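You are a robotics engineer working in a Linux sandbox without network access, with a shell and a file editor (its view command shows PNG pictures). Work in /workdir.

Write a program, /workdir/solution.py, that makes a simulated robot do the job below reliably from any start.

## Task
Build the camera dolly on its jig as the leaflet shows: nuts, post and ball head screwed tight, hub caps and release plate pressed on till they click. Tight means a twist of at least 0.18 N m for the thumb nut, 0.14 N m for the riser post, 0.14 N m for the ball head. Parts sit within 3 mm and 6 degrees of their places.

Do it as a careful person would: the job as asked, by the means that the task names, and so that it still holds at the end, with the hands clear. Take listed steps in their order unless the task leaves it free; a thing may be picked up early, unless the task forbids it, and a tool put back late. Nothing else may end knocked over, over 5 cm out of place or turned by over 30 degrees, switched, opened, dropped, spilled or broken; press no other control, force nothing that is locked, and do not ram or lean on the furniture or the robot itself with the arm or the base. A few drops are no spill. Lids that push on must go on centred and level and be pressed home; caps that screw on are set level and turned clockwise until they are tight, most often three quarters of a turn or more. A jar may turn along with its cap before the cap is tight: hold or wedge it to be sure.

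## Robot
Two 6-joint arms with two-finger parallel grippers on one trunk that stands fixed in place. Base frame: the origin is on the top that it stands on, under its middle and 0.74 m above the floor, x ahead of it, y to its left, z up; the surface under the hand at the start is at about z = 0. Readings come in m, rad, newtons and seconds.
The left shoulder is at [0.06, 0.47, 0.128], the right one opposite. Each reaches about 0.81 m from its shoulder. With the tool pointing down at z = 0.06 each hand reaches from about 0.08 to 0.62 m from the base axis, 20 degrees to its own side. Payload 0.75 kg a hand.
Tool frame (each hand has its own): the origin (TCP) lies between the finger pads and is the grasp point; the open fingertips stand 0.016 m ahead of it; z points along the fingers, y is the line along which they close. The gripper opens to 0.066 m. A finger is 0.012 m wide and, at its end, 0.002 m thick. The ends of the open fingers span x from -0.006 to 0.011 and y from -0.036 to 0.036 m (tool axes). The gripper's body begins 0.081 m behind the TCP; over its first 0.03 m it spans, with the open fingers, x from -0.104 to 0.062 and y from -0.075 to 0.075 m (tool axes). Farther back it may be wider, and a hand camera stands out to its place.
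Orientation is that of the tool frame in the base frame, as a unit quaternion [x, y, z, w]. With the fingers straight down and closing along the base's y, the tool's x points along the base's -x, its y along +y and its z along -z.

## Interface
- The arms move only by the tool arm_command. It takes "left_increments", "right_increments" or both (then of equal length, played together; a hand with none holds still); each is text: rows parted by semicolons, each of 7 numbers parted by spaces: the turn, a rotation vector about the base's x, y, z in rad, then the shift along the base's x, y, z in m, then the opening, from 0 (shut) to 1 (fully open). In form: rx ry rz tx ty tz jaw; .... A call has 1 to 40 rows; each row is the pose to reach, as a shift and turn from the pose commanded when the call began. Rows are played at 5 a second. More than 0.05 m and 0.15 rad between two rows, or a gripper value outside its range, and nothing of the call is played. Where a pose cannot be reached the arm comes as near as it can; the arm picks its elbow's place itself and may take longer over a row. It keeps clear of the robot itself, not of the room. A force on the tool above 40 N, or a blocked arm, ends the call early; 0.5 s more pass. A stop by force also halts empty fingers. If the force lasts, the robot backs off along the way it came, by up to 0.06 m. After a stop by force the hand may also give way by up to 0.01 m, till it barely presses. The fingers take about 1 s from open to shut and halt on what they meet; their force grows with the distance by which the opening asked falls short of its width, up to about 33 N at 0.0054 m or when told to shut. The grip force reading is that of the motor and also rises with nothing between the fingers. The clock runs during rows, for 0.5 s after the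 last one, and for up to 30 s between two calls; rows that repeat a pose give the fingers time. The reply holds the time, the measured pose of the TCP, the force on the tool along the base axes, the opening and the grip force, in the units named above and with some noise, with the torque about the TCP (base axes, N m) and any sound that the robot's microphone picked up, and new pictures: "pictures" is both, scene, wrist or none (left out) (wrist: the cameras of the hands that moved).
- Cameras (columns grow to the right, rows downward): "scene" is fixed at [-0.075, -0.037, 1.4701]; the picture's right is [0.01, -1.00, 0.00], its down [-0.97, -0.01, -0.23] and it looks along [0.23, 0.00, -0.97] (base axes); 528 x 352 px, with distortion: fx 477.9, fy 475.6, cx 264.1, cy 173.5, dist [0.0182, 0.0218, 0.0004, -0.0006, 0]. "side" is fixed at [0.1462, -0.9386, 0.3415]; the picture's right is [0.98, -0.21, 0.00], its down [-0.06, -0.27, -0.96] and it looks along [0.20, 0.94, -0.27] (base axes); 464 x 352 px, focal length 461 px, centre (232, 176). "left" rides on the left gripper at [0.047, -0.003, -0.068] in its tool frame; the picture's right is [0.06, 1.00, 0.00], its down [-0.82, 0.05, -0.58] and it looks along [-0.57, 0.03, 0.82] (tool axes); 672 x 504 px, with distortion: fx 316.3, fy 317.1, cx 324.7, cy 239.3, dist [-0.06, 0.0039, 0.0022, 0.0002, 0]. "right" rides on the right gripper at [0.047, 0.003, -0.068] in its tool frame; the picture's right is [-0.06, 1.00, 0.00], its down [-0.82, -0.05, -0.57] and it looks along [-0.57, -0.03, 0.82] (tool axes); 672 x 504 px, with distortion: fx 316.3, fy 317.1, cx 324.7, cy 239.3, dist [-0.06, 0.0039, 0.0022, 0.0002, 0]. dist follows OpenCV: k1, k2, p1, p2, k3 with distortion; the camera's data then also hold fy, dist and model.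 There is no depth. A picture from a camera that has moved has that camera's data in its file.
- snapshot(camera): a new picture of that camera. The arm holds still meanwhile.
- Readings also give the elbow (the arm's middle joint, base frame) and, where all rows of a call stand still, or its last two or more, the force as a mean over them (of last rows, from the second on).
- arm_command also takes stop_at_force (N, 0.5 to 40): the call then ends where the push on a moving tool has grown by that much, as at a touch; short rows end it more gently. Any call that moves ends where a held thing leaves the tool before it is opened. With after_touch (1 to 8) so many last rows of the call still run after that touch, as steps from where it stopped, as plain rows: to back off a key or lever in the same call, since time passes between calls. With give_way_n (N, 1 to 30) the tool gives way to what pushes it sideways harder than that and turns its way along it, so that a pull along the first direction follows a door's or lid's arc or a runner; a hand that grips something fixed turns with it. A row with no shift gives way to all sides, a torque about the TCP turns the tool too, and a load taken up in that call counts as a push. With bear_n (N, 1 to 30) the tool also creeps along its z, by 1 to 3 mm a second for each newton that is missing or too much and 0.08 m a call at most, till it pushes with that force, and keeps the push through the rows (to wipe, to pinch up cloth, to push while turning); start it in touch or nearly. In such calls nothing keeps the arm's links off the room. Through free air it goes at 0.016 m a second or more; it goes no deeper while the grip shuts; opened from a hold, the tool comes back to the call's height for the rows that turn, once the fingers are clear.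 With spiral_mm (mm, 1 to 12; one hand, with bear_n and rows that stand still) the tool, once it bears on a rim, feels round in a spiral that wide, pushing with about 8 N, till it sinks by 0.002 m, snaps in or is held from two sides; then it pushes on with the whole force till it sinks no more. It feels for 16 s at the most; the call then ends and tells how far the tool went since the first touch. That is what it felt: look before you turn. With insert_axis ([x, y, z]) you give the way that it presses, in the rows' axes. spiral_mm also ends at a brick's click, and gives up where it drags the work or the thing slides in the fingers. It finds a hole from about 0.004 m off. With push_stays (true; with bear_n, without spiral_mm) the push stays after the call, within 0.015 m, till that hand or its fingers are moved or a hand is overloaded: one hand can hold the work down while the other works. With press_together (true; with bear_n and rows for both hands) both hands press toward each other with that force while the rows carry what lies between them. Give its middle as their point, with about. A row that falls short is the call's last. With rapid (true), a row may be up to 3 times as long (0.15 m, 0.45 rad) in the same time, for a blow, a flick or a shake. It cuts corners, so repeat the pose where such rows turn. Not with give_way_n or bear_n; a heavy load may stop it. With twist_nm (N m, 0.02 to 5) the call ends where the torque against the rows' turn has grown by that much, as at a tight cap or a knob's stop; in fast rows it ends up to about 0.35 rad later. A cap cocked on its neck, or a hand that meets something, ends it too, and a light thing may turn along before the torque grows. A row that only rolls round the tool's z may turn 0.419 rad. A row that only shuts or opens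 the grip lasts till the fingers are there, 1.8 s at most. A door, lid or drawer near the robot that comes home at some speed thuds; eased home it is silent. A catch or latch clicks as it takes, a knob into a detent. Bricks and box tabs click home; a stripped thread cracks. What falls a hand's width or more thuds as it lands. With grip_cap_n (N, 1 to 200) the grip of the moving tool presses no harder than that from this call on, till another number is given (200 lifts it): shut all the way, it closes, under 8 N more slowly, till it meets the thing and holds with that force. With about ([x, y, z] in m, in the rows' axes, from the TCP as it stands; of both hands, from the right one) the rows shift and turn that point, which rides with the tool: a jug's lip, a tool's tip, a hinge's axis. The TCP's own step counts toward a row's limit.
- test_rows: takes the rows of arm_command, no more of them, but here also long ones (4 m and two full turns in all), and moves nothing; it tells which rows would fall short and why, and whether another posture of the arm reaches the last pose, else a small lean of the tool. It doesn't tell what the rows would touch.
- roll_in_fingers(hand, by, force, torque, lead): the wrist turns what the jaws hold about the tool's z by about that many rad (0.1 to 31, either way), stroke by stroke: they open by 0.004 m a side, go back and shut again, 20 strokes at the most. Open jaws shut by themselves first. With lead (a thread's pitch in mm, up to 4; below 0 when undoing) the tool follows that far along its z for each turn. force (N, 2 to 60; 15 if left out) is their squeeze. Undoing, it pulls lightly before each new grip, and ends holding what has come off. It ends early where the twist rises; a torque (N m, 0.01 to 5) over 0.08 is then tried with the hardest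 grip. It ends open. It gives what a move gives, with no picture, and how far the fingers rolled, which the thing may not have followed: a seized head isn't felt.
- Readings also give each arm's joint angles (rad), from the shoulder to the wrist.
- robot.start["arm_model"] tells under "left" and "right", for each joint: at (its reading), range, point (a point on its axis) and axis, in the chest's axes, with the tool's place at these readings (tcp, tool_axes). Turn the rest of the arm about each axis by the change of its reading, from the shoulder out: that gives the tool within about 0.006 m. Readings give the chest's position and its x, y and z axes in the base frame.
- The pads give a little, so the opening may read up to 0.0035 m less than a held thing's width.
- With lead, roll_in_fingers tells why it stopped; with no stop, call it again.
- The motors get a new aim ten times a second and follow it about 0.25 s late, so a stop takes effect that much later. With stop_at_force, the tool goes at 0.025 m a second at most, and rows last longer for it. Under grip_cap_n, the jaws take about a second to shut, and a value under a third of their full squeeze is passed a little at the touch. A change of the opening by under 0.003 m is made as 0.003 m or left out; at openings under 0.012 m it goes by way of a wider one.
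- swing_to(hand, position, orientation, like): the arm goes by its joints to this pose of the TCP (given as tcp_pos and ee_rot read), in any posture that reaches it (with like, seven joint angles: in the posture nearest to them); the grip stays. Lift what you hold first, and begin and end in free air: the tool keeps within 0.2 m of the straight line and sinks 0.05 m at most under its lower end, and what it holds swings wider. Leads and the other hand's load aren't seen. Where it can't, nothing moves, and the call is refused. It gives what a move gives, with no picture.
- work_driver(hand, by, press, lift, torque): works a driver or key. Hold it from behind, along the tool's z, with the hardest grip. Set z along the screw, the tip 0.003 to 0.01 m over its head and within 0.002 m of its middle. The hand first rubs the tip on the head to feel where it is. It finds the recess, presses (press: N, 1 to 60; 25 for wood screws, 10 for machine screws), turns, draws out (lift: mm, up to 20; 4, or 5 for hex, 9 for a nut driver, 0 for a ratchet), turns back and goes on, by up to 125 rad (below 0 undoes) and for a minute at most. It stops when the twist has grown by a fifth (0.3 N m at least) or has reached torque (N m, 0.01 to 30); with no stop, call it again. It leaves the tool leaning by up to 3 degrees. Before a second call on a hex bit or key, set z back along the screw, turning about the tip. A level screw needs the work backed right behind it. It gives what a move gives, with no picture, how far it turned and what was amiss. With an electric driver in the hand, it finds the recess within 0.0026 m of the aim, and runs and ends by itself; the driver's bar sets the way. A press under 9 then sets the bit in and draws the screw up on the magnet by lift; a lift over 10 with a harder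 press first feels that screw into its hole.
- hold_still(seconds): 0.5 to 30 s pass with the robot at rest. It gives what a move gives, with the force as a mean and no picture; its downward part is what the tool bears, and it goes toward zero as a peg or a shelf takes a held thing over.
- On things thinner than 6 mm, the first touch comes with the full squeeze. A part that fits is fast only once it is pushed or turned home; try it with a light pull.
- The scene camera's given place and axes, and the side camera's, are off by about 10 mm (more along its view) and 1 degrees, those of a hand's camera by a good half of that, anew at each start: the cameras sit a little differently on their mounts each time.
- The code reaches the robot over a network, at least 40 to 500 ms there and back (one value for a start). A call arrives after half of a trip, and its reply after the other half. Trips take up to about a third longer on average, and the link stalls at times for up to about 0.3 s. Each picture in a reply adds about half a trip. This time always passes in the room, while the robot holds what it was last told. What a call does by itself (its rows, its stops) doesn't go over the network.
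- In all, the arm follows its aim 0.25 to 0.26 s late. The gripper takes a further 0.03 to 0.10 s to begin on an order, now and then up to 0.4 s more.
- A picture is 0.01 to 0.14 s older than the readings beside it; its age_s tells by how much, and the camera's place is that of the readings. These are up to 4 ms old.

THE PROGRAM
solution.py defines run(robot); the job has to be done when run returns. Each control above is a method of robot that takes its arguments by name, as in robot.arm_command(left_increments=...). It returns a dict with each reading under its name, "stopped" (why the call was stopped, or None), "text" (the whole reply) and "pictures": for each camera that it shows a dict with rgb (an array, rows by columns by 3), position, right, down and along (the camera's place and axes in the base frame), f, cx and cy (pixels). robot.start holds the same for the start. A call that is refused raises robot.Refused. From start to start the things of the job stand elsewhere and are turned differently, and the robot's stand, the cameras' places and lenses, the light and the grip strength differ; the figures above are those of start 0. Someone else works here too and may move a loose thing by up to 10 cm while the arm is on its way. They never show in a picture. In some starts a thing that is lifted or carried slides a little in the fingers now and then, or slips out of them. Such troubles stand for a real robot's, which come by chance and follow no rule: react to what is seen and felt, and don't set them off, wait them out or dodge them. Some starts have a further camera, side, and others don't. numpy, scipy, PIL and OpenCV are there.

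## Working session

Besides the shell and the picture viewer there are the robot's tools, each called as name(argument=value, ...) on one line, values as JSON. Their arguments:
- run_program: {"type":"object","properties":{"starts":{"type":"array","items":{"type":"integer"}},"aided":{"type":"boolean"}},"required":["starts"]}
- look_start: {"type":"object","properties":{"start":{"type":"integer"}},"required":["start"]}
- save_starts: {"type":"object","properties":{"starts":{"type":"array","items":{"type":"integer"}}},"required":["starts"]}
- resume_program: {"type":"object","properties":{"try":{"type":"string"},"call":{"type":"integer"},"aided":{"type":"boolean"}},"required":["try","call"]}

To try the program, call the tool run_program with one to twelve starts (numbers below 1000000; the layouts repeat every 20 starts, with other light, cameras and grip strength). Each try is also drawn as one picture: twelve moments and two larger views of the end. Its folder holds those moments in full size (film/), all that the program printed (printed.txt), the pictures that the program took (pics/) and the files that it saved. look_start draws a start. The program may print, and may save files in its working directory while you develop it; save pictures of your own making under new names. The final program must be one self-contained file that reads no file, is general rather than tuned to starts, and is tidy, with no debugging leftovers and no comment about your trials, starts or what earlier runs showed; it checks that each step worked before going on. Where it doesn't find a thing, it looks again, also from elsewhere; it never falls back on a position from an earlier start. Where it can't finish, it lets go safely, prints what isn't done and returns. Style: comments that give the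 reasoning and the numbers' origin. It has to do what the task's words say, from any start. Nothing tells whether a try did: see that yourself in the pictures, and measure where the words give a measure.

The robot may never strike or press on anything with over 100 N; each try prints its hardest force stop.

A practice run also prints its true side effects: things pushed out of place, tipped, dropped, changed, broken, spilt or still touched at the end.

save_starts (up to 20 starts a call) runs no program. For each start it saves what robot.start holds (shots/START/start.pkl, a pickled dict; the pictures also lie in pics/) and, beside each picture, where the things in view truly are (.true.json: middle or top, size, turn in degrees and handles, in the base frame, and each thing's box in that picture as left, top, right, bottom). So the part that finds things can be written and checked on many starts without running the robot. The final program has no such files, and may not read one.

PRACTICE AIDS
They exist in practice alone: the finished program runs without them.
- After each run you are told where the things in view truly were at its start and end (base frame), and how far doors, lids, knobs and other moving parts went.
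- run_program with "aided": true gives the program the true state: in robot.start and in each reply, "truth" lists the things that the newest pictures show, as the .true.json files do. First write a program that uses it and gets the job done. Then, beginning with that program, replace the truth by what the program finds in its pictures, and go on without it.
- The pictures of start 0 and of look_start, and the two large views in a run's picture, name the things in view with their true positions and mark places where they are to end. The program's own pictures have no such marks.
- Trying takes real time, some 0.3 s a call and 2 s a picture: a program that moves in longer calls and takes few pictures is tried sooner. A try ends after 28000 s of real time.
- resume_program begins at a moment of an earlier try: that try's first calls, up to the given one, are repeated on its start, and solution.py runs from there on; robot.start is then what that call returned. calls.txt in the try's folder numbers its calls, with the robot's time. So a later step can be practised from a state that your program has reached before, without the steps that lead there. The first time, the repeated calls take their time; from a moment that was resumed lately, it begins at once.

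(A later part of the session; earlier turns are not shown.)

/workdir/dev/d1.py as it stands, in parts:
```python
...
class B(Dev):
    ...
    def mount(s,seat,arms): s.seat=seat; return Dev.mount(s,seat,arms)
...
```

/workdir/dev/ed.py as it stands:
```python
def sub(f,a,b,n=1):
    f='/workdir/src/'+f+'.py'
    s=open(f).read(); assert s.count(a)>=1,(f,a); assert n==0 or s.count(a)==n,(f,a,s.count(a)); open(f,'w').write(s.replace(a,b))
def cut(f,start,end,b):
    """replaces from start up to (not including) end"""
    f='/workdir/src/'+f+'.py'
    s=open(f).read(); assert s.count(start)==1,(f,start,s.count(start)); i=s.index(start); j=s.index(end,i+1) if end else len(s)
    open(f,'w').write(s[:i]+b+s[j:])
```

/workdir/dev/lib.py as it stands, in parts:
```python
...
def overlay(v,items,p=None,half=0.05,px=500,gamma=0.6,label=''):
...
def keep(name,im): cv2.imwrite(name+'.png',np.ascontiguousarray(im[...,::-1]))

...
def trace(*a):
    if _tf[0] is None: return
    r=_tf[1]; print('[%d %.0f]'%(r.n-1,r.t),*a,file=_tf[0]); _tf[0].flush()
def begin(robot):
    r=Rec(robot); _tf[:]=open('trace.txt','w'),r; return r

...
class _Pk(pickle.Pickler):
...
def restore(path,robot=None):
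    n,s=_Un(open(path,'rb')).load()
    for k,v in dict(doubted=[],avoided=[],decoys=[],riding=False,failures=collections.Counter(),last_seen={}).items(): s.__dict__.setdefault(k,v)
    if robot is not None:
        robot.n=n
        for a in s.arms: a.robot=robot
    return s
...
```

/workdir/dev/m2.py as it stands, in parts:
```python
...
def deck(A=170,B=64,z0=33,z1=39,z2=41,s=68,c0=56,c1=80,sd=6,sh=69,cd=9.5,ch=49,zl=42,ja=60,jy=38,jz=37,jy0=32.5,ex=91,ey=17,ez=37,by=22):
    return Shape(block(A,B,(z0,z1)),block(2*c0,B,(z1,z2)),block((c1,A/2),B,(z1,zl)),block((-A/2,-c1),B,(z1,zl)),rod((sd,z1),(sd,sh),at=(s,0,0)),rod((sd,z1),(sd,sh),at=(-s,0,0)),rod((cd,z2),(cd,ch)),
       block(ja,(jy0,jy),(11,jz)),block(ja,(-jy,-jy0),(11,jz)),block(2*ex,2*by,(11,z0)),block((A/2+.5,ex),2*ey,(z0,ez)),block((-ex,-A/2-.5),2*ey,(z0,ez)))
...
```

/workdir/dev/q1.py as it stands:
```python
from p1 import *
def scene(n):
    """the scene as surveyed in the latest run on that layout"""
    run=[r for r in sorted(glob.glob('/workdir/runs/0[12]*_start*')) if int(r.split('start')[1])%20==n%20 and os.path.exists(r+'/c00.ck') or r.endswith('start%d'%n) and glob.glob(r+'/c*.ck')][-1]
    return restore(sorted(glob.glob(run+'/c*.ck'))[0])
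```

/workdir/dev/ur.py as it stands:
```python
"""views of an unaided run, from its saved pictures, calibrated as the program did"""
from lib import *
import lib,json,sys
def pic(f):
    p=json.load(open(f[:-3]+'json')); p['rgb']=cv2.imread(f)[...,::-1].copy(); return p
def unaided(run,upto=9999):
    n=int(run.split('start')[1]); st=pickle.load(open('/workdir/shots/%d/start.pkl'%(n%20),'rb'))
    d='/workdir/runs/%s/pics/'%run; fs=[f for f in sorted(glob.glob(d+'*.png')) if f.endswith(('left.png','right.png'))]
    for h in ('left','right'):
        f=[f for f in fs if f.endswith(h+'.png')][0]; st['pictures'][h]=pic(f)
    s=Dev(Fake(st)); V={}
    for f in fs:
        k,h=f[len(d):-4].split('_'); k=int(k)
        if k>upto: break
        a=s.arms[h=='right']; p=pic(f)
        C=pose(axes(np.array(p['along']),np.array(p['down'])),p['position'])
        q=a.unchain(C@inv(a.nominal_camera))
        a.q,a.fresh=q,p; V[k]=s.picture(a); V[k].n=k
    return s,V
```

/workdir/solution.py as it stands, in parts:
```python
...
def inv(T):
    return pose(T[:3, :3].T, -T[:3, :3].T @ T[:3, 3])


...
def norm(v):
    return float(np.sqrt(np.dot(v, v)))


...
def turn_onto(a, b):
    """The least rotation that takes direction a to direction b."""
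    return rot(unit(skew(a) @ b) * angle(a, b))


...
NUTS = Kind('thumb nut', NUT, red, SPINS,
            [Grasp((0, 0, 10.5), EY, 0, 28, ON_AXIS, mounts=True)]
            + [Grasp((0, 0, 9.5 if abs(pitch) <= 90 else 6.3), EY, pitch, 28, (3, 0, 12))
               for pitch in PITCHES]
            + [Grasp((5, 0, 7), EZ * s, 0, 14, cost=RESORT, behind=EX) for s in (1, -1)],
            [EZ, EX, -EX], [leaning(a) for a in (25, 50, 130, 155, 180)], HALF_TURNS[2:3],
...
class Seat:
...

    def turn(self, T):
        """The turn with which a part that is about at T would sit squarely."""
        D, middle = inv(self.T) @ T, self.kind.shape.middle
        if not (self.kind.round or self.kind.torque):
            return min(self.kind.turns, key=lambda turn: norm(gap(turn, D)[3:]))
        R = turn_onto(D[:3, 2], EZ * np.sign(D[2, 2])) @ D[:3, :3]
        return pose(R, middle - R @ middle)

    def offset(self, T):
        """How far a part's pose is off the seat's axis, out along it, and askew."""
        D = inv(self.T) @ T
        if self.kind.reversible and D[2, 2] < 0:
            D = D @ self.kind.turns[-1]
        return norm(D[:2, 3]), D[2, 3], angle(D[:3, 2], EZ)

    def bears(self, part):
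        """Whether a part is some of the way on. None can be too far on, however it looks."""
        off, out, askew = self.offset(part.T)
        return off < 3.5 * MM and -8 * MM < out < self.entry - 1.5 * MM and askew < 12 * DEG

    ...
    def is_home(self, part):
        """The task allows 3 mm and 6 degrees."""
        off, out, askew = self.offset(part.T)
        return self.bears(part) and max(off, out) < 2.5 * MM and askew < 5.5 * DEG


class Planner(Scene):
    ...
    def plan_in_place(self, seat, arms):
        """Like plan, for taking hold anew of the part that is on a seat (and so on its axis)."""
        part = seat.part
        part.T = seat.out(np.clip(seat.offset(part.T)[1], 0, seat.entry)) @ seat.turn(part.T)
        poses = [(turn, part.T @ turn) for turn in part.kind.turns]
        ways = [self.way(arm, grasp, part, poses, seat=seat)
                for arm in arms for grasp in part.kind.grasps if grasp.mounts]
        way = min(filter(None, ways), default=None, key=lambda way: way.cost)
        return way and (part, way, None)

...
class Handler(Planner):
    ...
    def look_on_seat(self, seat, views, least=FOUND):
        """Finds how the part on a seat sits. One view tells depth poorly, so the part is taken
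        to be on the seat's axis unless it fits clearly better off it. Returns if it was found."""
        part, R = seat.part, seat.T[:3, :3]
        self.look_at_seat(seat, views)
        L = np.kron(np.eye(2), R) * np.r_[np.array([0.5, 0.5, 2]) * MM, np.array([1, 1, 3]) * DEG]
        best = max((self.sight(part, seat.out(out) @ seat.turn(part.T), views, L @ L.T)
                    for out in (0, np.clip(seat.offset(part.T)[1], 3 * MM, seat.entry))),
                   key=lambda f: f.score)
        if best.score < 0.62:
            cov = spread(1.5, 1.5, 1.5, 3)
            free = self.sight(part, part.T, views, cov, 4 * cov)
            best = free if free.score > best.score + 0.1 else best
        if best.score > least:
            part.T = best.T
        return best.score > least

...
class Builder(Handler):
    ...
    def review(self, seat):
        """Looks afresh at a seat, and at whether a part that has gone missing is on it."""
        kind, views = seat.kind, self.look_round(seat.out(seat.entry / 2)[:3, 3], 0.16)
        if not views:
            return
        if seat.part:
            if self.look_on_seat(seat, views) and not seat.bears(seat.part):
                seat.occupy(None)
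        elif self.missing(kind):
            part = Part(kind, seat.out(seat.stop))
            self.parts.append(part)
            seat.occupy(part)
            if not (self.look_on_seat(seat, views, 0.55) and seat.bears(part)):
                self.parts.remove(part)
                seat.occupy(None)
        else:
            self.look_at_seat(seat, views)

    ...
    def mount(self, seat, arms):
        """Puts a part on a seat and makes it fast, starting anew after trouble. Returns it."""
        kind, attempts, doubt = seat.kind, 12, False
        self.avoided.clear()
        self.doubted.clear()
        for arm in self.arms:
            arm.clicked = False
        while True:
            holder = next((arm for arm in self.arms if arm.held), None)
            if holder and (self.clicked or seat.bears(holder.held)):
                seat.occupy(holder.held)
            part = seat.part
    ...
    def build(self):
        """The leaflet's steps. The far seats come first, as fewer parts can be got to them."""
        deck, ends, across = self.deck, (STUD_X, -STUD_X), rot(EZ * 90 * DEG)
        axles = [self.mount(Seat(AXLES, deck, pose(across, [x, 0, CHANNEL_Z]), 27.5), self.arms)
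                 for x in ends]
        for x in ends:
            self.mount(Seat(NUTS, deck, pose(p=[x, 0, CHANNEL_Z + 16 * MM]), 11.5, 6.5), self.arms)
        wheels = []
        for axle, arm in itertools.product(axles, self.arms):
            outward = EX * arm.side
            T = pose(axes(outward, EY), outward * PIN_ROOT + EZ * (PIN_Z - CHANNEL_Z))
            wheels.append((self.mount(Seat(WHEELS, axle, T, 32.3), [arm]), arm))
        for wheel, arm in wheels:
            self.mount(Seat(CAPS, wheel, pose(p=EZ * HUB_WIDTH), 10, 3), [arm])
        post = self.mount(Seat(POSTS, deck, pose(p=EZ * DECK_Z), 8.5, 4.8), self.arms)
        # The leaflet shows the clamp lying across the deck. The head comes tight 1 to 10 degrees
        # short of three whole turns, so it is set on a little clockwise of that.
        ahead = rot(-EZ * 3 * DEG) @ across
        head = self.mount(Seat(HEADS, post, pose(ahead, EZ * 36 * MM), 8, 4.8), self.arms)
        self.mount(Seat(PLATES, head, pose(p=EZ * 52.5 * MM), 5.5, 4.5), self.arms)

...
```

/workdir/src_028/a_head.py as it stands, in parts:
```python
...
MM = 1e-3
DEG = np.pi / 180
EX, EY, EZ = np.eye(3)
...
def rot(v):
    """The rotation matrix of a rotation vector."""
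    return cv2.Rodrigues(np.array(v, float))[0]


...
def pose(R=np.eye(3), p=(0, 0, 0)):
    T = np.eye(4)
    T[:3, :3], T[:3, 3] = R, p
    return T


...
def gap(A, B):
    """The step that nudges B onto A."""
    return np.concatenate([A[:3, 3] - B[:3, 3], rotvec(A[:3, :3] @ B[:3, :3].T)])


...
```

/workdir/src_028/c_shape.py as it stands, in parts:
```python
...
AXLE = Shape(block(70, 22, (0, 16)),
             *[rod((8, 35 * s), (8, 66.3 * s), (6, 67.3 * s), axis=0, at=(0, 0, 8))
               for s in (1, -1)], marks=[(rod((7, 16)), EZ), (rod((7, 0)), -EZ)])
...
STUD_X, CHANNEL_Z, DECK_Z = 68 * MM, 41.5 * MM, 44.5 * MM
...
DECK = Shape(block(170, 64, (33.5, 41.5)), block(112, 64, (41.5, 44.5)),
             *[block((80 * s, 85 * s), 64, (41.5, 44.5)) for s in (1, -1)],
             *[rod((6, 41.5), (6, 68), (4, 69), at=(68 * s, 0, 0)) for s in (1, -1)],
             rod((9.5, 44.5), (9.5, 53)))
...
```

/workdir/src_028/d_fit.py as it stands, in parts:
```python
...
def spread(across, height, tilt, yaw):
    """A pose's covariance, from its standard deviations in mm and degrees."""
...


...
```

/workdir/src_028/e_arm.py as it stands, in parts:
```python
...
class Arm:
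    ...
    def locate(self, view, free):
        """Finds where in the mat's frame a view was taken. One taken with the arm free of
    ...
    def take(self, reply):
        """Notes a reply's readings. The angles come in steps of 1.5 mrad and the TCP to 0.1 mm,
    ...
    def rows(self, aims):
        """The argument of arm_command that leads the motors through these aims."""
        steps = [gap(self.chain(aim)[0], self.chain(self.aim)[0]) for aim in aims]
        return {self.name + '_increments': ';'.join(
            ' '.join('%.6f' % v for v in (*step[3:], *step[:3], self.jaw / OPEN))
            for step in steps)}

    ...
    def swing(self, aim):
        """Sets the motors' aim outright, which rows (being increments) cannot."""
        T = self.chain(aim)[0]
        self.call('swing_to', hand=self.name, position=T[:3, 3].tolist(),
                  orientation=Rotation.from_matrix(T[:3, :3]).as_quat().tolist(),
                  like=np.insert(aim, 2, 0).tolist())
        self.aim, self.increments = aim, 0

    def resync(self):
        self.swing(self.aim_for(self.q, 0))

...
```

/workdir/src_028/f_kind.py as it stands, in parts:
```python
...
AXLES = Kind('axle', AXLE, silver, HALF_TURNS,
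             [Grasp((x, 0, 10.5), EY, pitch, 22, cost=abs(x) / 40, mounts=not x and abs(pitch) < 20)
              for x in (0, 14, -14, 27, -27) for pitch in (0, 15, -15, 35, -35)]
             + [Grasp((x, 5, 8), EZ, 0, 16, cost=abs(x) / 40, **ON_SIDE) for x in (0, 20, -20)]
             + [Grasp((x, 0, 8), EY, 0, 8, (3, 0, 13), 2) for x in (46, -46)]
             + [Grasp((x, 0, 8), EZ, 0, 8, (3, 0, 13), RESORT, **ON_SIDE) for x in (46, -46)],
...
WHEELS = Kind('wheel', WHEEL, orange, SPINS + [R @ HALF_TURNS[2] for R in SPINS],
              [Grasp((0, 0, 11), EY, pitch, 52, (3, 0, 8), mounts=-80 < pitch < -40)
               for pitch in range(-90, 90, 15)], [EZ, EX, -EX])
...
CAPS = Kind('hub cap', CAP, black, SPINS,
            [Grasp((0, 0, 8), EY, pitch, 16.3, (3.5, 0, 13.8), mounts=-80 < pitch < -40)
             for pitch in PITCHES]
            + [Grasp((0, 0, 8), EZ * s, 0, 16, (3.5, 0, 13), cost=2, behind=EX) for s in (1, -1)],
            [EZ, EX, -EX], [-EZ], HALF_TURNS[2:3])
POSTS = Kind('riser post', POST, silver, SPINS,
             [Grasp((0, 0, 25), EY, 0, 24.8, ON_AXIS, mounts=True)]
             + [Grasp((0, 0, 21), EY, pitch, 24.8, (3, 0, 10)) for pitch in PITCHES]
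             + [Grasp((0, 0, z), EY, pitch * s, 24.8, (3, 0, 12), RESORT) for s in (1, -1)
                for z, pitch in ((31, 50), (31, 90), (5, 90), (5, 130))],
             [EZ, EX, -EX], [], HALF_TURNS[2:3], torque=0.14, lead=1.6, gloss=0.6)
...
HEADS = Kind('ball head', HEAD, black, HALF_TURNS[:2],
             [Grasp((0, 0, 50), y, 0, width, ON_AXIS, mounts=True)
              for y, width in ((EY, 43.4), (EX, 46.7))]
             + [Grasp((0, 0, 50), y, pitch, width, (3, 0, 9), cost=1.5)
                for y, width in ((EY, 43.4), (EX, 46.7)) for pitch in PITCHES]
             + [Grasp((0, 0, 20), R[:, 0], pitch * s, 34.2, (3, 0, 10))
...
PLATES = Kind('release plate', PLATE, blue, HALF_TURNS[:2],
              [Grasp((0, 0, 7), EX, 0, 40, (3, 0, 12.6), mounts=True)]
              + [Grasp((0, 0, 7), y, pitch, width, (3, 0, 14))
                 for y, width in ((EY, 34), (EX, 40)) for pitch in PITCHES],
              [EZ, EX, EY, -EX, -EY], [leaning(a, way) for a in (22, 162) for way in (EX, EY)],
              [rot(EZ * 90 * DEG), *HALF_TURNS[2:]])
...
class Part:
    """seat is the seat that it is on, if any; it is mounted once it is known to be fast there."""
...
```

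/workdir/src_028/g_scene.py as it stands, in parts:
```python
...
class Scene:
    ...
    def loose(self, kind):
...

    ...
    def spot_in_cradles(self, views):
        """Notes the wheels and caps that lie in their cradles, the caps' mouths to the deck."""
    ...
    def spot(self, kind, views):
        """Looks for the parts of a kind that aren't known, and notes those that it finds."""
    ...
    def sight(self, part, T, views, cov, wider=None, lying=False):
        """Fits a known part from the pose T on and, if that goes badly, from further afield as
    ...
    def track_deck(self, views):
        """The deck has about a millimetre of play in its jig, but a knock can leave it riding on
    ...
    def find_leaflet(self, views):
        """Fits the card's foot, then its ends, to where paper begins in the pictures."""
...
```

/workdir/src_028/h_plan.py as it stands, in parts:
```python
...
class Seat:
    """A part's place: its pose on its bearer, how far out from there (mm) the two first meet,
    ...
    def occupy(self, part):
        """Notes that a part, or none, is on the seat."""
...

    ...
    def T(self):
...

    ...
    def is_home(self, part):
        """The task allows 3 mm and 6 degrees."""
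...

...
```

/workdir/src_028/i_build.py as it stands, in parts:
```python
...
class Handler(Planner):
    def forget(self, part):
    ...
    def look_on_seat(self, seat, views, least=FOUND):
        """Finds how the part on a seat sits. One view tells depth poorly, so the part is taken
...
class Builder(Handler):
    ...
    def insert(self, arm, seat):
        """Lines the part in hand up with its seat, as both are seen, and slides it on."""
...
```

View /workdir/v/a.png

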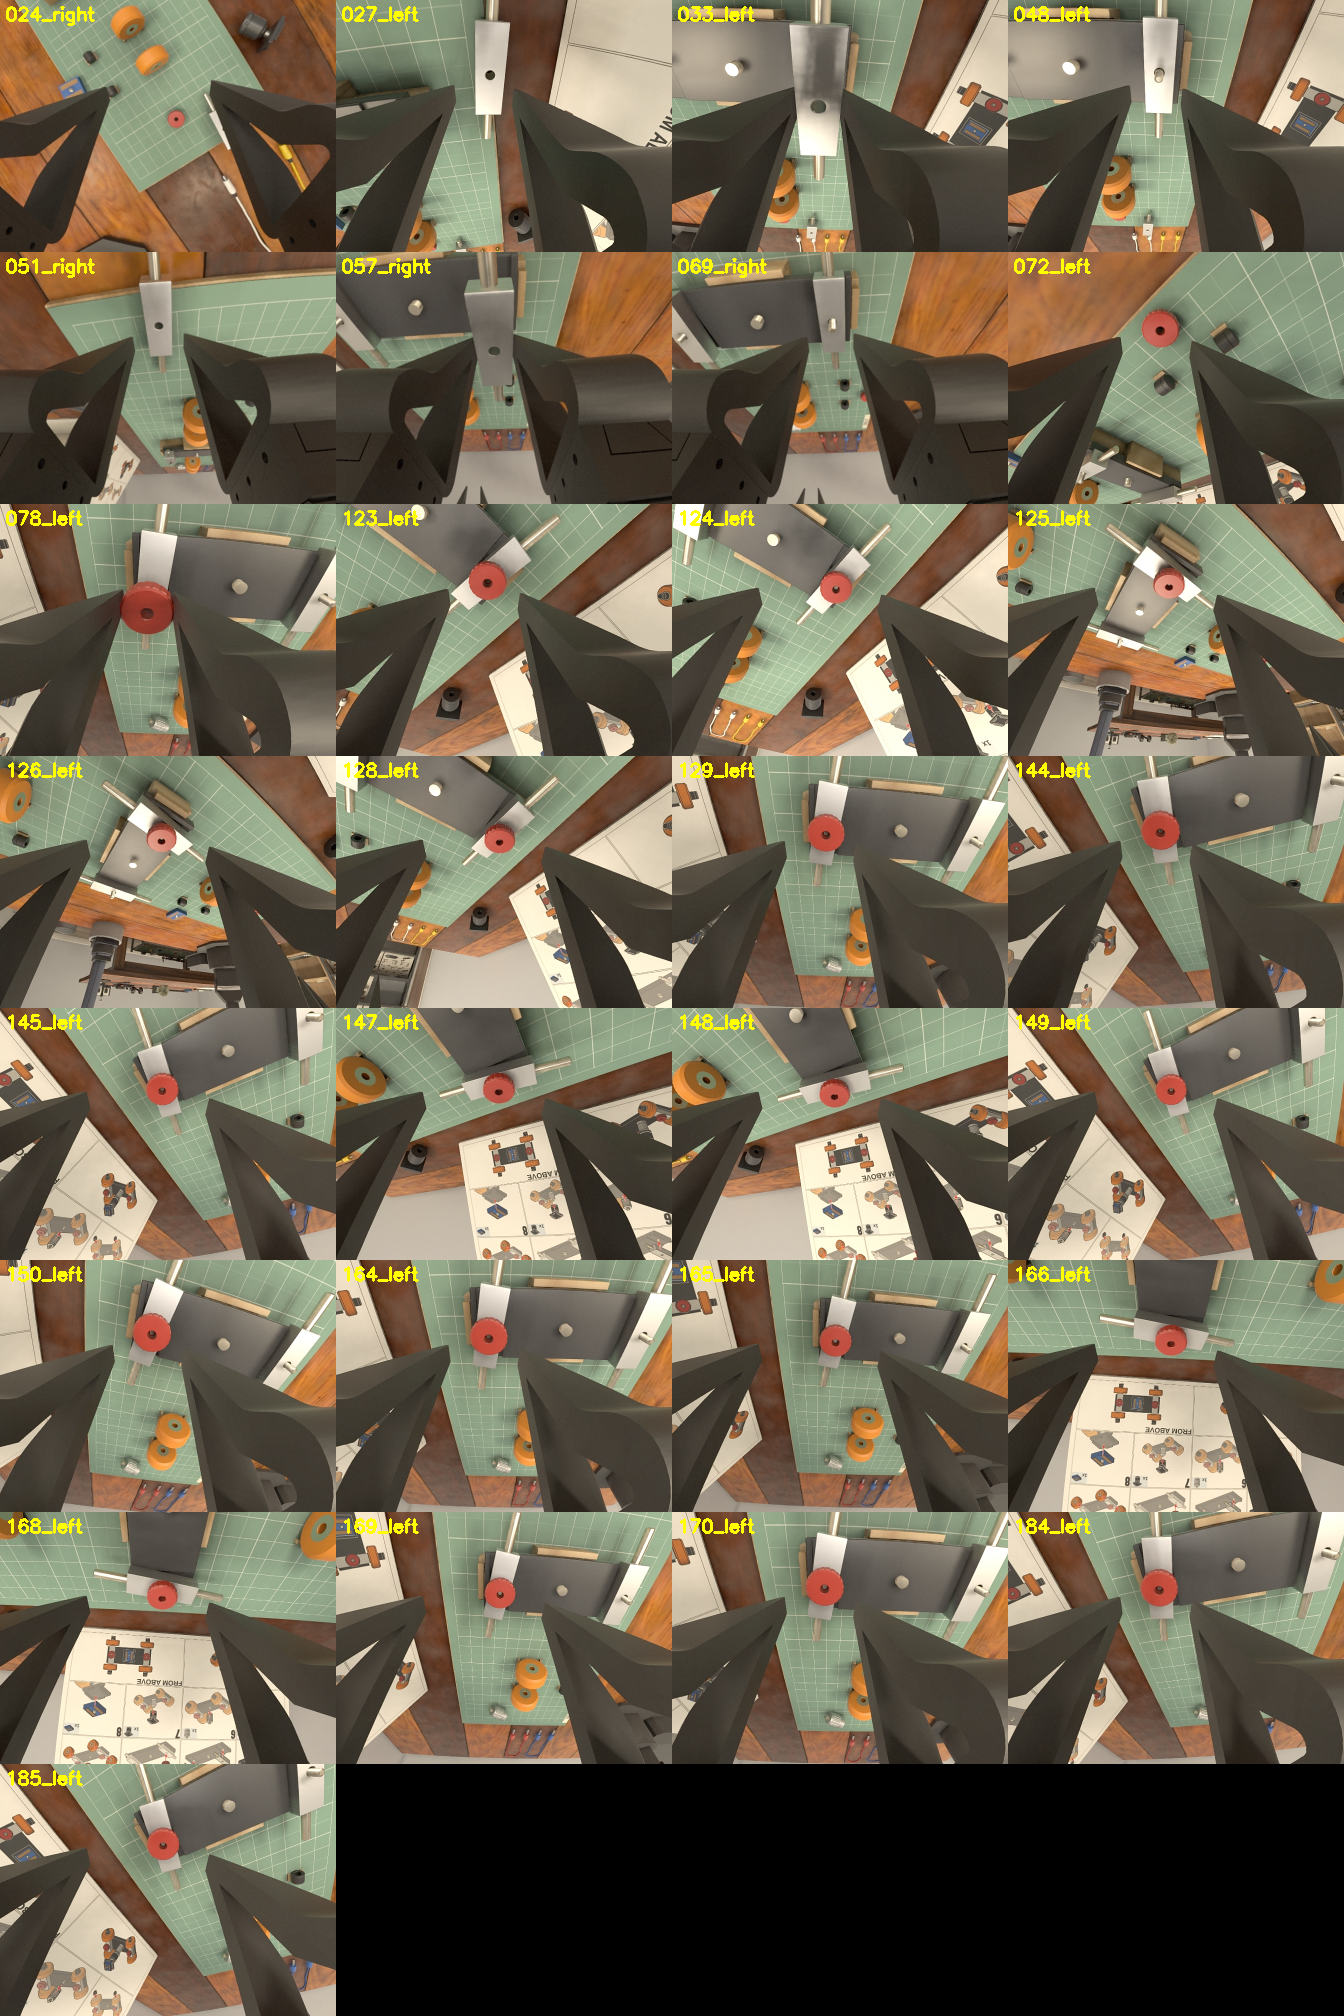

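```bash
cd /workdir/dev; cat > r14.py <<'EOF'
from ur import *
s,V=unaided('029_start96',129)
lib.trace=lambda *a: print('    ',*a)
s.track_deck([V[k] for k in (33,48,78)])
across=rot(EZ*90*DEG)
for x,ks in ((STUD_X,([48],[78],[69],[48,78,69,57],[123],[124,125],[129])),(-STUD_X,([69],[78],[124,125,129]))):
  seat=Seat(AXLES,s.deck,pose(across,[x,0,CHANNEL_Z]),27.5)
  for kk in ks:
    s.parts=[]; part=Part(AXLES,seat.T); s.parts.append(part); seat.occupy(part)
    print('==',x,kk); 
    ok=s.look_on_seat(seat,[V[k] for k in kk]); print(ok,gap(part.T,seat.T)*[1e3,1e3,1e3,57.3,57.3,57.3],seat.is_home(part))
    for out in (0,3):
        f=s.sight(part,seat.out(out*MM),[V[k] for k in kk],spread(0.5,0.05,0.05,3)); print('      out',out,'%.2f %.1f'%(f.score,f.weight),gap(f.T,seat.T)*[1e3,1e3,1e3,57.3,57.3,57.3])
seat=Seat(AXLES,s.deck,pose(across,[STUD_X,0,CHANNEL_Z]),27.5)
ims=[overlay(V[k],[(AXLE,seat.T)][:n],seat.T[:3,3],0.06,600,1.0,k) for k in (48,78) for n in (0,1)]
keep('/workdir/v/a',np.vstack([np.hstack(ims[:2]),np.hstack(ims[2:])]))
EOF
python3 r14.py 2>&1 | grep -v "twin\|track\|deck first"; grep -n "def spread" -A8 ../src/d_fit.py
```

```text
       deck 0.46 2030 [-0.09  0.02  0.07 -0.79 -0.60 -1.82]
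== 0.068 [48]
       deck 0.71 485 [-0.00 -0.02  0.01 -0.34 -0.29 -2.04]
     on seat axle 0.80 [ 0.30 -0.98  0.47]
True [-0.06 -0.30 -0.98  0.03  0.47  0.27] True
      out 0 0.78 66.6 [ 0.09 -0.25 -0.03  0.01  0.00  0.28]
      out 3 0.64 32.4 [ 0.11 -0.14  2.96 -0.00 -0.00  0.35]
== 0.068 [78]
       deck 0.45 653 [-0.23  0.36  0.03 -0.04  0.13 -0.97]
     on seat axle 0.59 [0.77 2.28 1.34]
True [ 0.62  0.45  2.28  0.79  1.08 -5.45] True
      out 0 0.40 -6.8 [ 0.03  0.64  0.00  0.00 -0.00 -2.01]
      out 3 0.39 -8.0 [-0.13  0.40  3.00  0.00 -0.00 -1.50]
== 0.068 [69]
       deck 0.41 616 [ 0.53 -0.19 -0.01 -0.28  0.20 -9.74]
     on seat axle 0.70 [0.50 3.48 1.19]
True [ 0.44  0.23  3.47  0.26 -1.17 -4.35] False
      out 0 0.38 -5.6 [ 1.04  0.01  0.01 -0.00  0.00  2.08]
      out 3 0.67 15.2 [ 0.49  0.37  3.01  0.00 -0.01 -4.93]
== 0.068 [48, 78, 69, 57]
       deck 0.41 2284 [ 0.07 -0.33  0.06 -0.22  0.05 -5.71]
     on seat axle 0.55 [0.57 0.24 0.66]
True [ 0.10  0.56  0.24  0.50 -0.42  0.48] True
      out 0 0.55 37.7 [0.02 0.44 0.03 0.02 0.01 0.48]
      out 3 0.46 -7.9 [-0.06  0.44  2.97 -0.00 -0.00  0.59]
== 0.068 [123]
       deck 0.58 263 [  0.05   0.23  -0.03   0.13   0.14 -17.80]
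     on seat axle 0.68 [1.05 1.87 0.47]
True [ 0.78 -0.71  1.87  0.46 -0.11 -7.11] True
      out 0 0.27 -9.3 [-0.53 -0.74  0.00 -0.00  0.00 -1.69]
      out 3 0.25 -13.5 [-0.30 -0.29  3.00  0.00 -0.00 -1.27]
== 0.068 [124, 125]
       deck 0.47 822 [  0.03   0.12  -0.03   0.22   0.02 -21.26]
     on seat axle 0.66 [0.51 3.37 0.42]
True [ 0.45 -0.25  3.37  0.42  0.05 -6.97] False
      out 0 0.32 -8.2 [-0.71 -0.79  0.01  0.00 -0.00 -2.04]
      out 3 0.30 -13.9 [-0.49 -0.21  2.99  0.01 -0.00 -1.89]
== 0.068 [129]
       deck 0.40 659 [ -0.23   0.55  -0.01  -0.05  -0.03 -19.22]
     on seat axle 0.72 [0.87 0.64 2.06]
True [ 0.60  0.63  0.64  1.89  0.81 -7.13] True
      out 0 0.34 -9.4 [-0.45  0.42  0.01  0.00 -0.00 -0.85]
      out 3 0.35 -10.0 [-0.48  0.03  2.99 -0.00 -0.00 -1.16]
== -0.068 [69]
       deck 0.35 563 [  0.23   0.09   0.02  -0.19  -0.08 -18.96]
     on seat axle 0.78 [0.80 0.16 0.61]
True [ 0.05 -0.80  0.16 -0.61  0.03  1.27] True
      out 0 0.78 54.0 [ 0.05 -0.45  0.00 -0.00  0.00  1.30]
      out 3 0.72 41.5 [-0.02 -1.39  2.97  0.01  0.00  1.25]
== -0.068 [78]
       deck 0.45 684 [ -0.11   0.30   0.04  -0.06   0.14 -11.21]
     on seat axle 0.79 [0.24 0.03 1.24]
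True [ 0.00 -0.24  0.03  1.24 -0.03 -0.64] True
      out 0 0.77 25.7 [-0.05 -0.59  0.00  0.01  0.00  0.67]
      out 3 0.39 -11.2 [ 1.07 -0.27  2.99  0.00  0.00 -1.86]
== -0.068 [124, 125, 129]
       deck 0.44 1533 [  0.00   0.54   0.07  -0.48  -0.19 -21.06]
     on seat axle 0.76 [0.77 0.47 0.18]
True [ 0.32 -0.70  0.47  0.09  0.16  0.39] True
      out 0 0.75 109.1 [-0.05 -0.82  0.04 -0.02  0.01  0.57]
      out 3 0.58 36.9 [ 2.53 -0.74  2.91  0.02 -0.01 -0.42]
68:def spread(across, height, tilt, yaw):
69-    """A pose's covariance, from its standard deviations in mm and degrees."""
70-    return np.diag(np.r_[np.array([across, across, height]) * MM,
71-                         np.array([tilt, tilt, yaw]) * DEG] ** 2)
72-
73-
74-# Tints tell from 0 to 1 how like a part's colour each pixel is. They go by the logarithms of
75-# red over green and blue over green, which light and shade change little: the mat has about
76-# (-0.2, -0.3), metal and black things (0.07, -0.15), the bench (0.7, -0.4 to -1.5).
```

View /workdir/v/a.png

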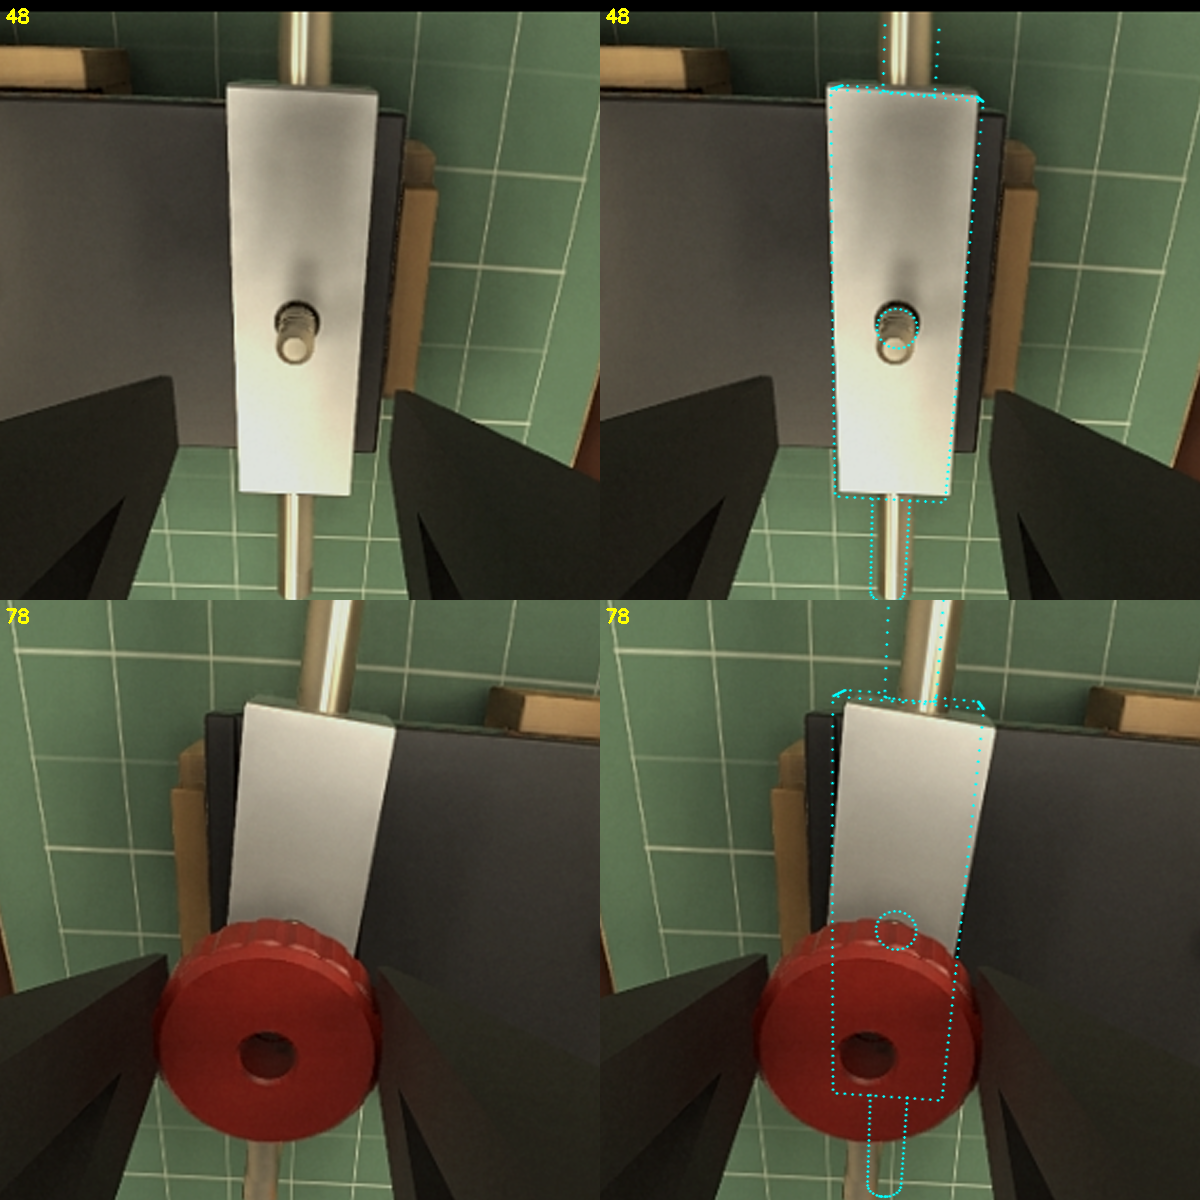

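```bash
cd /workdir/dev; cat > r15.py <<'EOF'
from ur import *
s,V=unaided('029_start96',80)
across=rot(EZ*90*DEG)
s.track_deck([V[48]])
seat=Seat(AXLES,s.deck,pose(across,[STUD_X,0,CHANNEL_Z]),27.5)
ims=[overlay(V[k],[(AXLE,seat.T),(DECK,s.deck.T)],seat.T[:3,3],0.07,500,0.8,k) for k in (51,57,69,72)]
keep('/workdir/v/a',np.vstack([np.hstack(ims[:2]),np.hstack(ims[2:])]))
EOF
python3 r15.py; sed -n 1,70p ../runs/029_start96/calls.txt | tr '\n' ';' | sed 's/arm_command/a/g; s/swing_to/SW/g'
```

```text
1 1.1 s SW;2 2.2 s SW;3 4.8 s a;4 13.8 s a;5 15.4 s a;6 17.6 s a;7 22.7 s a;8 25.5 s a;9 32.1 s a;10 39.2 s a;11 48.2 s a;12 49.4 s a;13 52.1 s a;14 57.5 s a;15 60.3 s a;16 66.9 s a;17 71.7 s a;18 110.6 s a;19 113.3 s a;20 114.7 s SW;21 116.8 s a;22 118.5 s a;23 120.1 s a;24 122.1 s a;25 123.5 s SW;26 125.3 s a;27 126.7 s a;28 130.7 s a;29 131.7 s SW;30 133.1 s a;31 134.5 s a;32 135.7 s a;33 136.7 s SW;34 140.7 s a;35 142.3 s a;36 144.8 s a;37 148.8 s a;38 156.5 s a;39 157.8 s SW;40 160.0 s a;41 161.6 s a;42 163.2 s a;43 167.5 s a;44 168.9 s SW;45 170.9 s a;46 172.5 s a;47 174.0 s a;48 175.1 s SW;49 176.5 s a;50 177.7 s a;51 179.2 s a;52 180.2 s SW;53 182.4 s a;54 186.2 s a;55 189.8 s a;56 191.1 s SW;57 193.3 s a;58 194.9 s a;59 196.8 s a;60 202.2 s a;61 203.6 s SW;62 205.7 s a;63 206.9 s a;64 207.9 s a;65 211.6 s a;66 213.2 s a;67 214.1 s SW;68 215.1 s a;69 218.9 s a;70 220.1 s a;
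```

View /workdir/v/a.png

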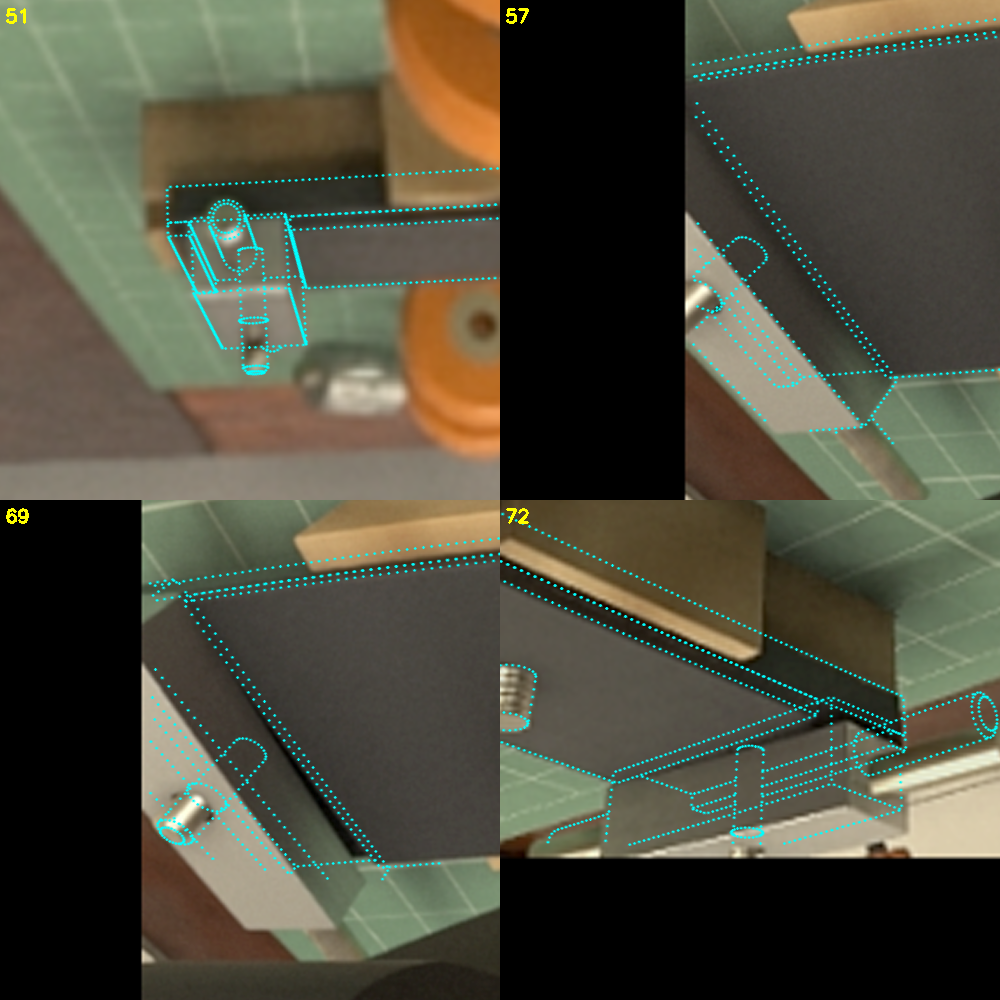

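```bash
cd /workdir/dev; cat > /tmp/e.py <<'EOF'
from ed import *
sub('h_plan','''    def turn(self, T):
        """The turn with which a part that is about at T would sit squarely."""
        D, middle = inv(self.T) @ T, self.kind.shape.middle
        if not (self.kind.round or self.kind.torque):
            return min(self.kind.turns, key=lambda turn: norm(gap(turn, D)[3:]))
        R = turn_onto(D[:3, 2], EZ * np.sign(D[2, 2])) @ D[:3, :3]
        return pose(R, middle - R @ middle)
''','''    def spin(self, T):
        """The turn about the seat's axis that a part at T has."""
        D, middle = inv(self.T) @ T, self.kind.shape.middle
        R = turn_onto(D[:3, 2], EZ * np.sign(D[2, 2])) @ D[:3, :3]
        return pose(R, middle - R @ middle)

    def turn(self, T):
        """The turn with which a part that is about at T would sit squarely."""
        if self.kind.round or self.kind.torque:
            return self.spin(T)
        return min(self.kind.turns, key=lambda turn: norm(gap(self.T @ turn, T)[3:]))
''')
sub('h_plan','''        """The task allows 3 mm and 6 degrees."""
        off, out, askew = self.offset(part.T)
''','''        """The task allows 3 mm and 6 degrees. But an axle's channel is only 3 mm deep, and lets
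        it turn by 2 degrees: any more, and it is lying on the rims."""
        off, out, askew = self.offset(part.T)
        turned = norm(gap(self.spin(part.T), self.turn(part.T))[3:])
        if self.kind is AXLES and (out > 2 * MM or turned > 3 * DEG):
            return False
''')
sub('h_plan','''0, seat.entry)) @ seat.turn(part.T)''','''0, seat.entry)) @ seat.spin(part.T)''')
sub('i_build','''        best = max((self.sight(part, seat.out(out) @ seat.turn(part.T), views, L @ L.T)
                    for out in (0, np.clip(seat.offset(part.T)[1], 3 * MM, seat.entry))),
                   key=lambda f: f.score)
''','''        out = np.clip(seat.offset(part.T)[1], 3 * MM, seat.entry)
        best = max((self.sight(part, T, views, L @ L.T)
                    for T in (seat.T @ seat.turn(part.T), seat.out(out) @ seat.spin(part.T))),
                   key=lambda f: f.score)
''')
sub('i_build','''        if seat.part:
            if self.look_on_seat(seat, views) and not seat.bears(seat.part):
                seat.occupy(None)
''','''        if seat.part:
            if self.look_on_seat(seat, views):
                seat.part.mounted = kind is AXLES and seat.is_home(seat.part)
                seat.occupy(seat.part if seat.bears(seat.part) else None)
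''')
sub('i_build','''        """Puts a part on a seat and makes it fast, starting anew after trouble. Returns it."""
        kind, attempts, doubt = seat.kind, 12, False
''','''        """Puts a part on a seat and makes it fast, starting anew after trouble. Returns it. One
        that is on the seat already is looked at first."""
        kind, attempts, doubt = seat.kind, 12, seat.part is not None
''')
sub('i_build','''        axles = [self.mount(Seat(AXLES, deck, pose(across, [x, 0, CHANNEL_Z]), 27.5), self.arms)
                 for x in ends]
        for x in ends:
            self.mount(Seat(NUTS, deck, pose(p=[x, 0, CHANNEL_Z + 16 * MM]), 11.5, 6.5), self.arms)
        wheels = []
''','''        channels = [Seat(AXLES, deck, pose(across, [x, 0, CHANNEL_Z]), 27.5) for x in ends]
        for channel in channels:
            self.mount(channel, self.arms)
        axles, wheels = [], []
        for channel, x in zip(channels, ends):
            # An axle is loose until its nut is on, and a jolt may have put it out of its channel.
            channel.part.mounted = False
            axles.append(self.mount(channel, self.arms))
            self.mount(Seat(NUTS, deck, pose(p=[x, 0, CHANNEL_Z + 16 * MM]), 11.5, 6.5), self.arms)
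''')
EOF
PYTHONPATH=. python3 /tmp/e.py; cat ../runs/023_start37/solution.py; cat rec.py; cat d1.py
```

```text
import sys,os
sys.path.insert(0,'/workdir/dev')
from x1 import *
def run(robot):
    main(robot,cap=2200,cls=X)
import pickle, time, copy
class Rec:
    """Wraps the robot and logs every call."""
    cap=1e9
    def __init__(s,robot):
        s.r=robot; s.start=robot.start; s.Refused=robot.Refused; s.f=open('log.pkl','wb'); s.n=0
        s.put('start',{},robot.start,0)
    def put(s,name,kw,o,dt):
        pickle.dump((s.n,name,kw,o,dt,time.time()),s.f); s.f.flush(); s.n+=1; s.t=o.get('t',0)
    def note(s,**kw):
        pickle.dump((s.n,'note',kw,None,0,time.time()),s.f); s.f.flush()
    def __getattr__(s,name):
        def call(**kw):
            if s.t>s.cap: raise StopIteration
            t=time.time(); o=getattr(s.r,name)(**kw); s.put(name,kw,o,time.time()-t); return o
        return call
def load(path):
    out=[]
    with open(path,'rb') as f:
        while True:
            try: out.append(pickle.load(f))
            except (EOFError,pickle.UnpicklingError): return out
from q1 import *
from sim import Dry
import lib,os
os.makedirs('/tmp/dry',exist_ok=True); os.chdir('/tmp/dry')
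n=int(sys.argv[1]); s0=scene(n); np.random.seed(n)
class D(Dry):
    def arm_command(s,**k):
        hs=[h for h in ('left','right') if h+'_increments' in k]
        for h in hs:
            o=Dry.arm_command(s,**{x:v for x,v in k.items() if 'incr' not in x or h in x}); a=[a for a in S.arms if a.name==h][0]
            o[h+'_gripper_width']=a.jaw if a.jaw else cur[0]
            o[h+'_moment']=[0,0,0.5*(a.jaw==0)*(np.random.rand()<0.7)]
        o['stopped']='the torque grew' if 'twist_nm' in k and k['twist_nm']<0.11 and np.random.rand()<0.7 else None
        o['text']='heard: snap' if S.seat and S.seat.kind in (CAPS,PLATES) and S.pressing and np.random.rand()<0.5 else ''
        return o
cur=[0]
class B(Dev):
    seat=None; pressing=False
    def sight(s,p,T,*a,**k): return Match(T,0.8,10,100)
    def mount(s,seat,arms): s.seat=seat; return Dev.mount(s,seat,arms)
    def track_deck(s,v): pass
    def press(s,d):
        s.pressing=True; Dev.press(s,d); s.pressing=False
    def grab(s,part,way): cur[0]=way.grasp.width; return Dev.grab(s,part,way)
lib.greenish=lambda rgb: np.ones(rgb.shape[:2],bool)
View.grid_points=lambda s:None
lib.FRICTION[:]=0; lib.FRICTION_PER_LOAD[:]=0; lib.COMPLIANCE[:]*=0.1
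r=begin(D(n)); S=B(r); S.parts=s0.parts; S.leaflet=s0.leaflet
for a,b in zip(S.arms,s0.arms): a.set_calibration(b.calibration); a.resync()
S.build(); S.withdraw(); print(r.t,r.n,time.process_time())
```

save_starts(starts=[96])

```text
shots/96: start.pkl, pics/000_scene.true.json, pics/000_right.true.json, pics/000_left.true.json, pics/000_side.true.json
```

save_starts(starts=[87])

```text
shots/87: start.pkl, pics/000_scene.true.json, pics/000_right.true.json, pics/000_left.true.json, pics/000_side.true.json
```

```bash
cd /workdir/dev; sed -n 18,40p ../runs/027_start87/calls.txt | tr '\n' ';'; echo; sed -i "s|st=pickle.load(open('/workdir/shots/%d/start.pkl'%(n%20),'rb'))|st=pickle.load(open('/workdir/shots/%d/start.pkl'%(n if os.path.exists('/workdir/shots/%d'%n) else n%20),'rb'))|" ur.py
cat > r16.py <<'EOF'
from ur import *
run,upto=sys.argv[1],int(sys.argv[2])
s,V=unaided(run,upto)
views=[v for k,v in V.items() if 0<k<=24]
for v in views:
    if not v.on_grid: v.arm.locate(v,True)
s.find_leaflet(views); s.track_deck(views); s.spot_in_cradles(views)
for kind in (WHEELS,NUTS,PLATES,AXLES,CAPS,HEADS,POSTS): s.spot(kind,views)
print([(p.kind.name,np.round(p.middle*1e3)) for p in s.parts])
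s.__class__=Builder
for a in s.arms: a.robot=None; a.fresh=None
with open('t%s.ck'%run.split('start')[1],'wb') as f: lib._Pk(f).dump((0,s))
EOF
(python3 r16.py 029_start96 69 > /tmp/a1.txt 2>&1 &); python3 r16.py 027_start87 28; sleep 3; cat /tmp/a1.txt
cat > ../solution.py <<'EOF'
import sys,traceback
sys.path.insert(0,'/workdir/dev')
from lib import *
def run(robot):
    n=96 if robot.start['t']>170 else 87
    robot=begin(robot); s=restore('/workdir/dev/t%d.ck'%n,robot); robot.n=1
    for a in s.arms:
        a.take(robot.start); a.fresh=None; a.jaw=max(a.width,0.03); a.resync()
    across=rot(EZ*90*DEG)
    channels=[Seat(AXLES,s.deck,pose(across,[x,0,CHANNEL_Z]),27.5) for x in (STUD_X,-STUD_X)]
    try:
        if n==96:
            for c,p in zip(channels,s.loose(AXLES)): c.occupy(p); p.T=c.T; p.mounted=True
            for c in channels:
                c.part.mounted=False; s.mount(c,s.arms); trace('== done')
        else:
            far,near=sorted(s.loose(AXLES),key=lambda p:-p.middle[1]); near.mounted=True
            s.forget(far); s.mount(channels[0],s.arms)
    except Exception: print(traceback.format_exc())
EOF
```

```text
18 114.6 s arm_command;19 116.2 s swing_to;20 118.7 s arm_command;21 120.0 s arm_command;22 121.7 s arm_command;23 122.9 s swing_to;24 124.7 s arm_command;25 127.2 s arm_command;26 128.5 s swing_to;27 130.2 s arm_command;28 132.1 s arm_command;29 136.6 s arm_command;30 141.5 s arm_command;31 145.5 s arm_command;32 150.7 s arm_command;33 154.4 s arm_command;34 155.8 s swing_to;35 158.3 s arm_command;36 160.0 s arm_command;37 162.0 s arm_command;38 165.7 s arm_command;39 167.2 s swing_to;40 169.3 s arm_command;
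[('wheel', array([   5.00, -220.00,   37.00])), ('wheel', array([   5.00, -150.00,   37.00])), ('wheel', array([  5.00, 150.00,  37.00])), ('wheel', array([  5.00, 220.00,  37.00])), ('hub cap', array([ -80.00, -220.00,   19.00])), ('hub cap', array([ -80.00, -150.00,   19.00])), ('hub cap', array([-80.00, 150.00,  19.00])), ('hub cap', array([-80.00, 220.00,  19.00])), ('thumb nut', array([-84.00, 260.00,  18.00])), ('thumb nut', array([ -26.00, -377.00,   18.00])), ('release plate', array([-165.00, -239.00,   14.00])), ('axle', array([ 100.00, -190.00,   19.00])), ('axle', array([130.00, 100.00,  19.00])), ('ball head', array([ 154.00, -341.00,   29.00])), ('riser post', array([ 54.00, 364.00,  23.00]))]
[('wheel', array([   5.00, -220.00,   37.00])), ('wheel', array([   5.00, -150.00,   37.00])), ('wheel', array([  5.00, 150.00,  37.00])), ('wheel', array([  5.00, 220.00,  37.00])), ('hub cap', array([ -80.00, -220.00,   19.00])), ('hub cap', array([ -80.00, -150.00,   19.00])), ('hub cap', array([-80.00, 150.00,  19.00])), ('hub cap', array([-80.00, 221.00,  19.00])), ('thumb nut', array([ -13.00, -319.00,   18.00])), ('thumb nut', array([-124.00,  187.00,   18.00])), ('release plate', array([-138.00, -178.00,   18.00])), ('axle', array([  46.00, -376.00,   19.00])), ('axle', array([144.00,  35.00,  19.00])), ('ball head', array([ 184.00, -267.00,   21.00])), ('riser post', array([ 55.00, 309.00,  23.00]))]
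```

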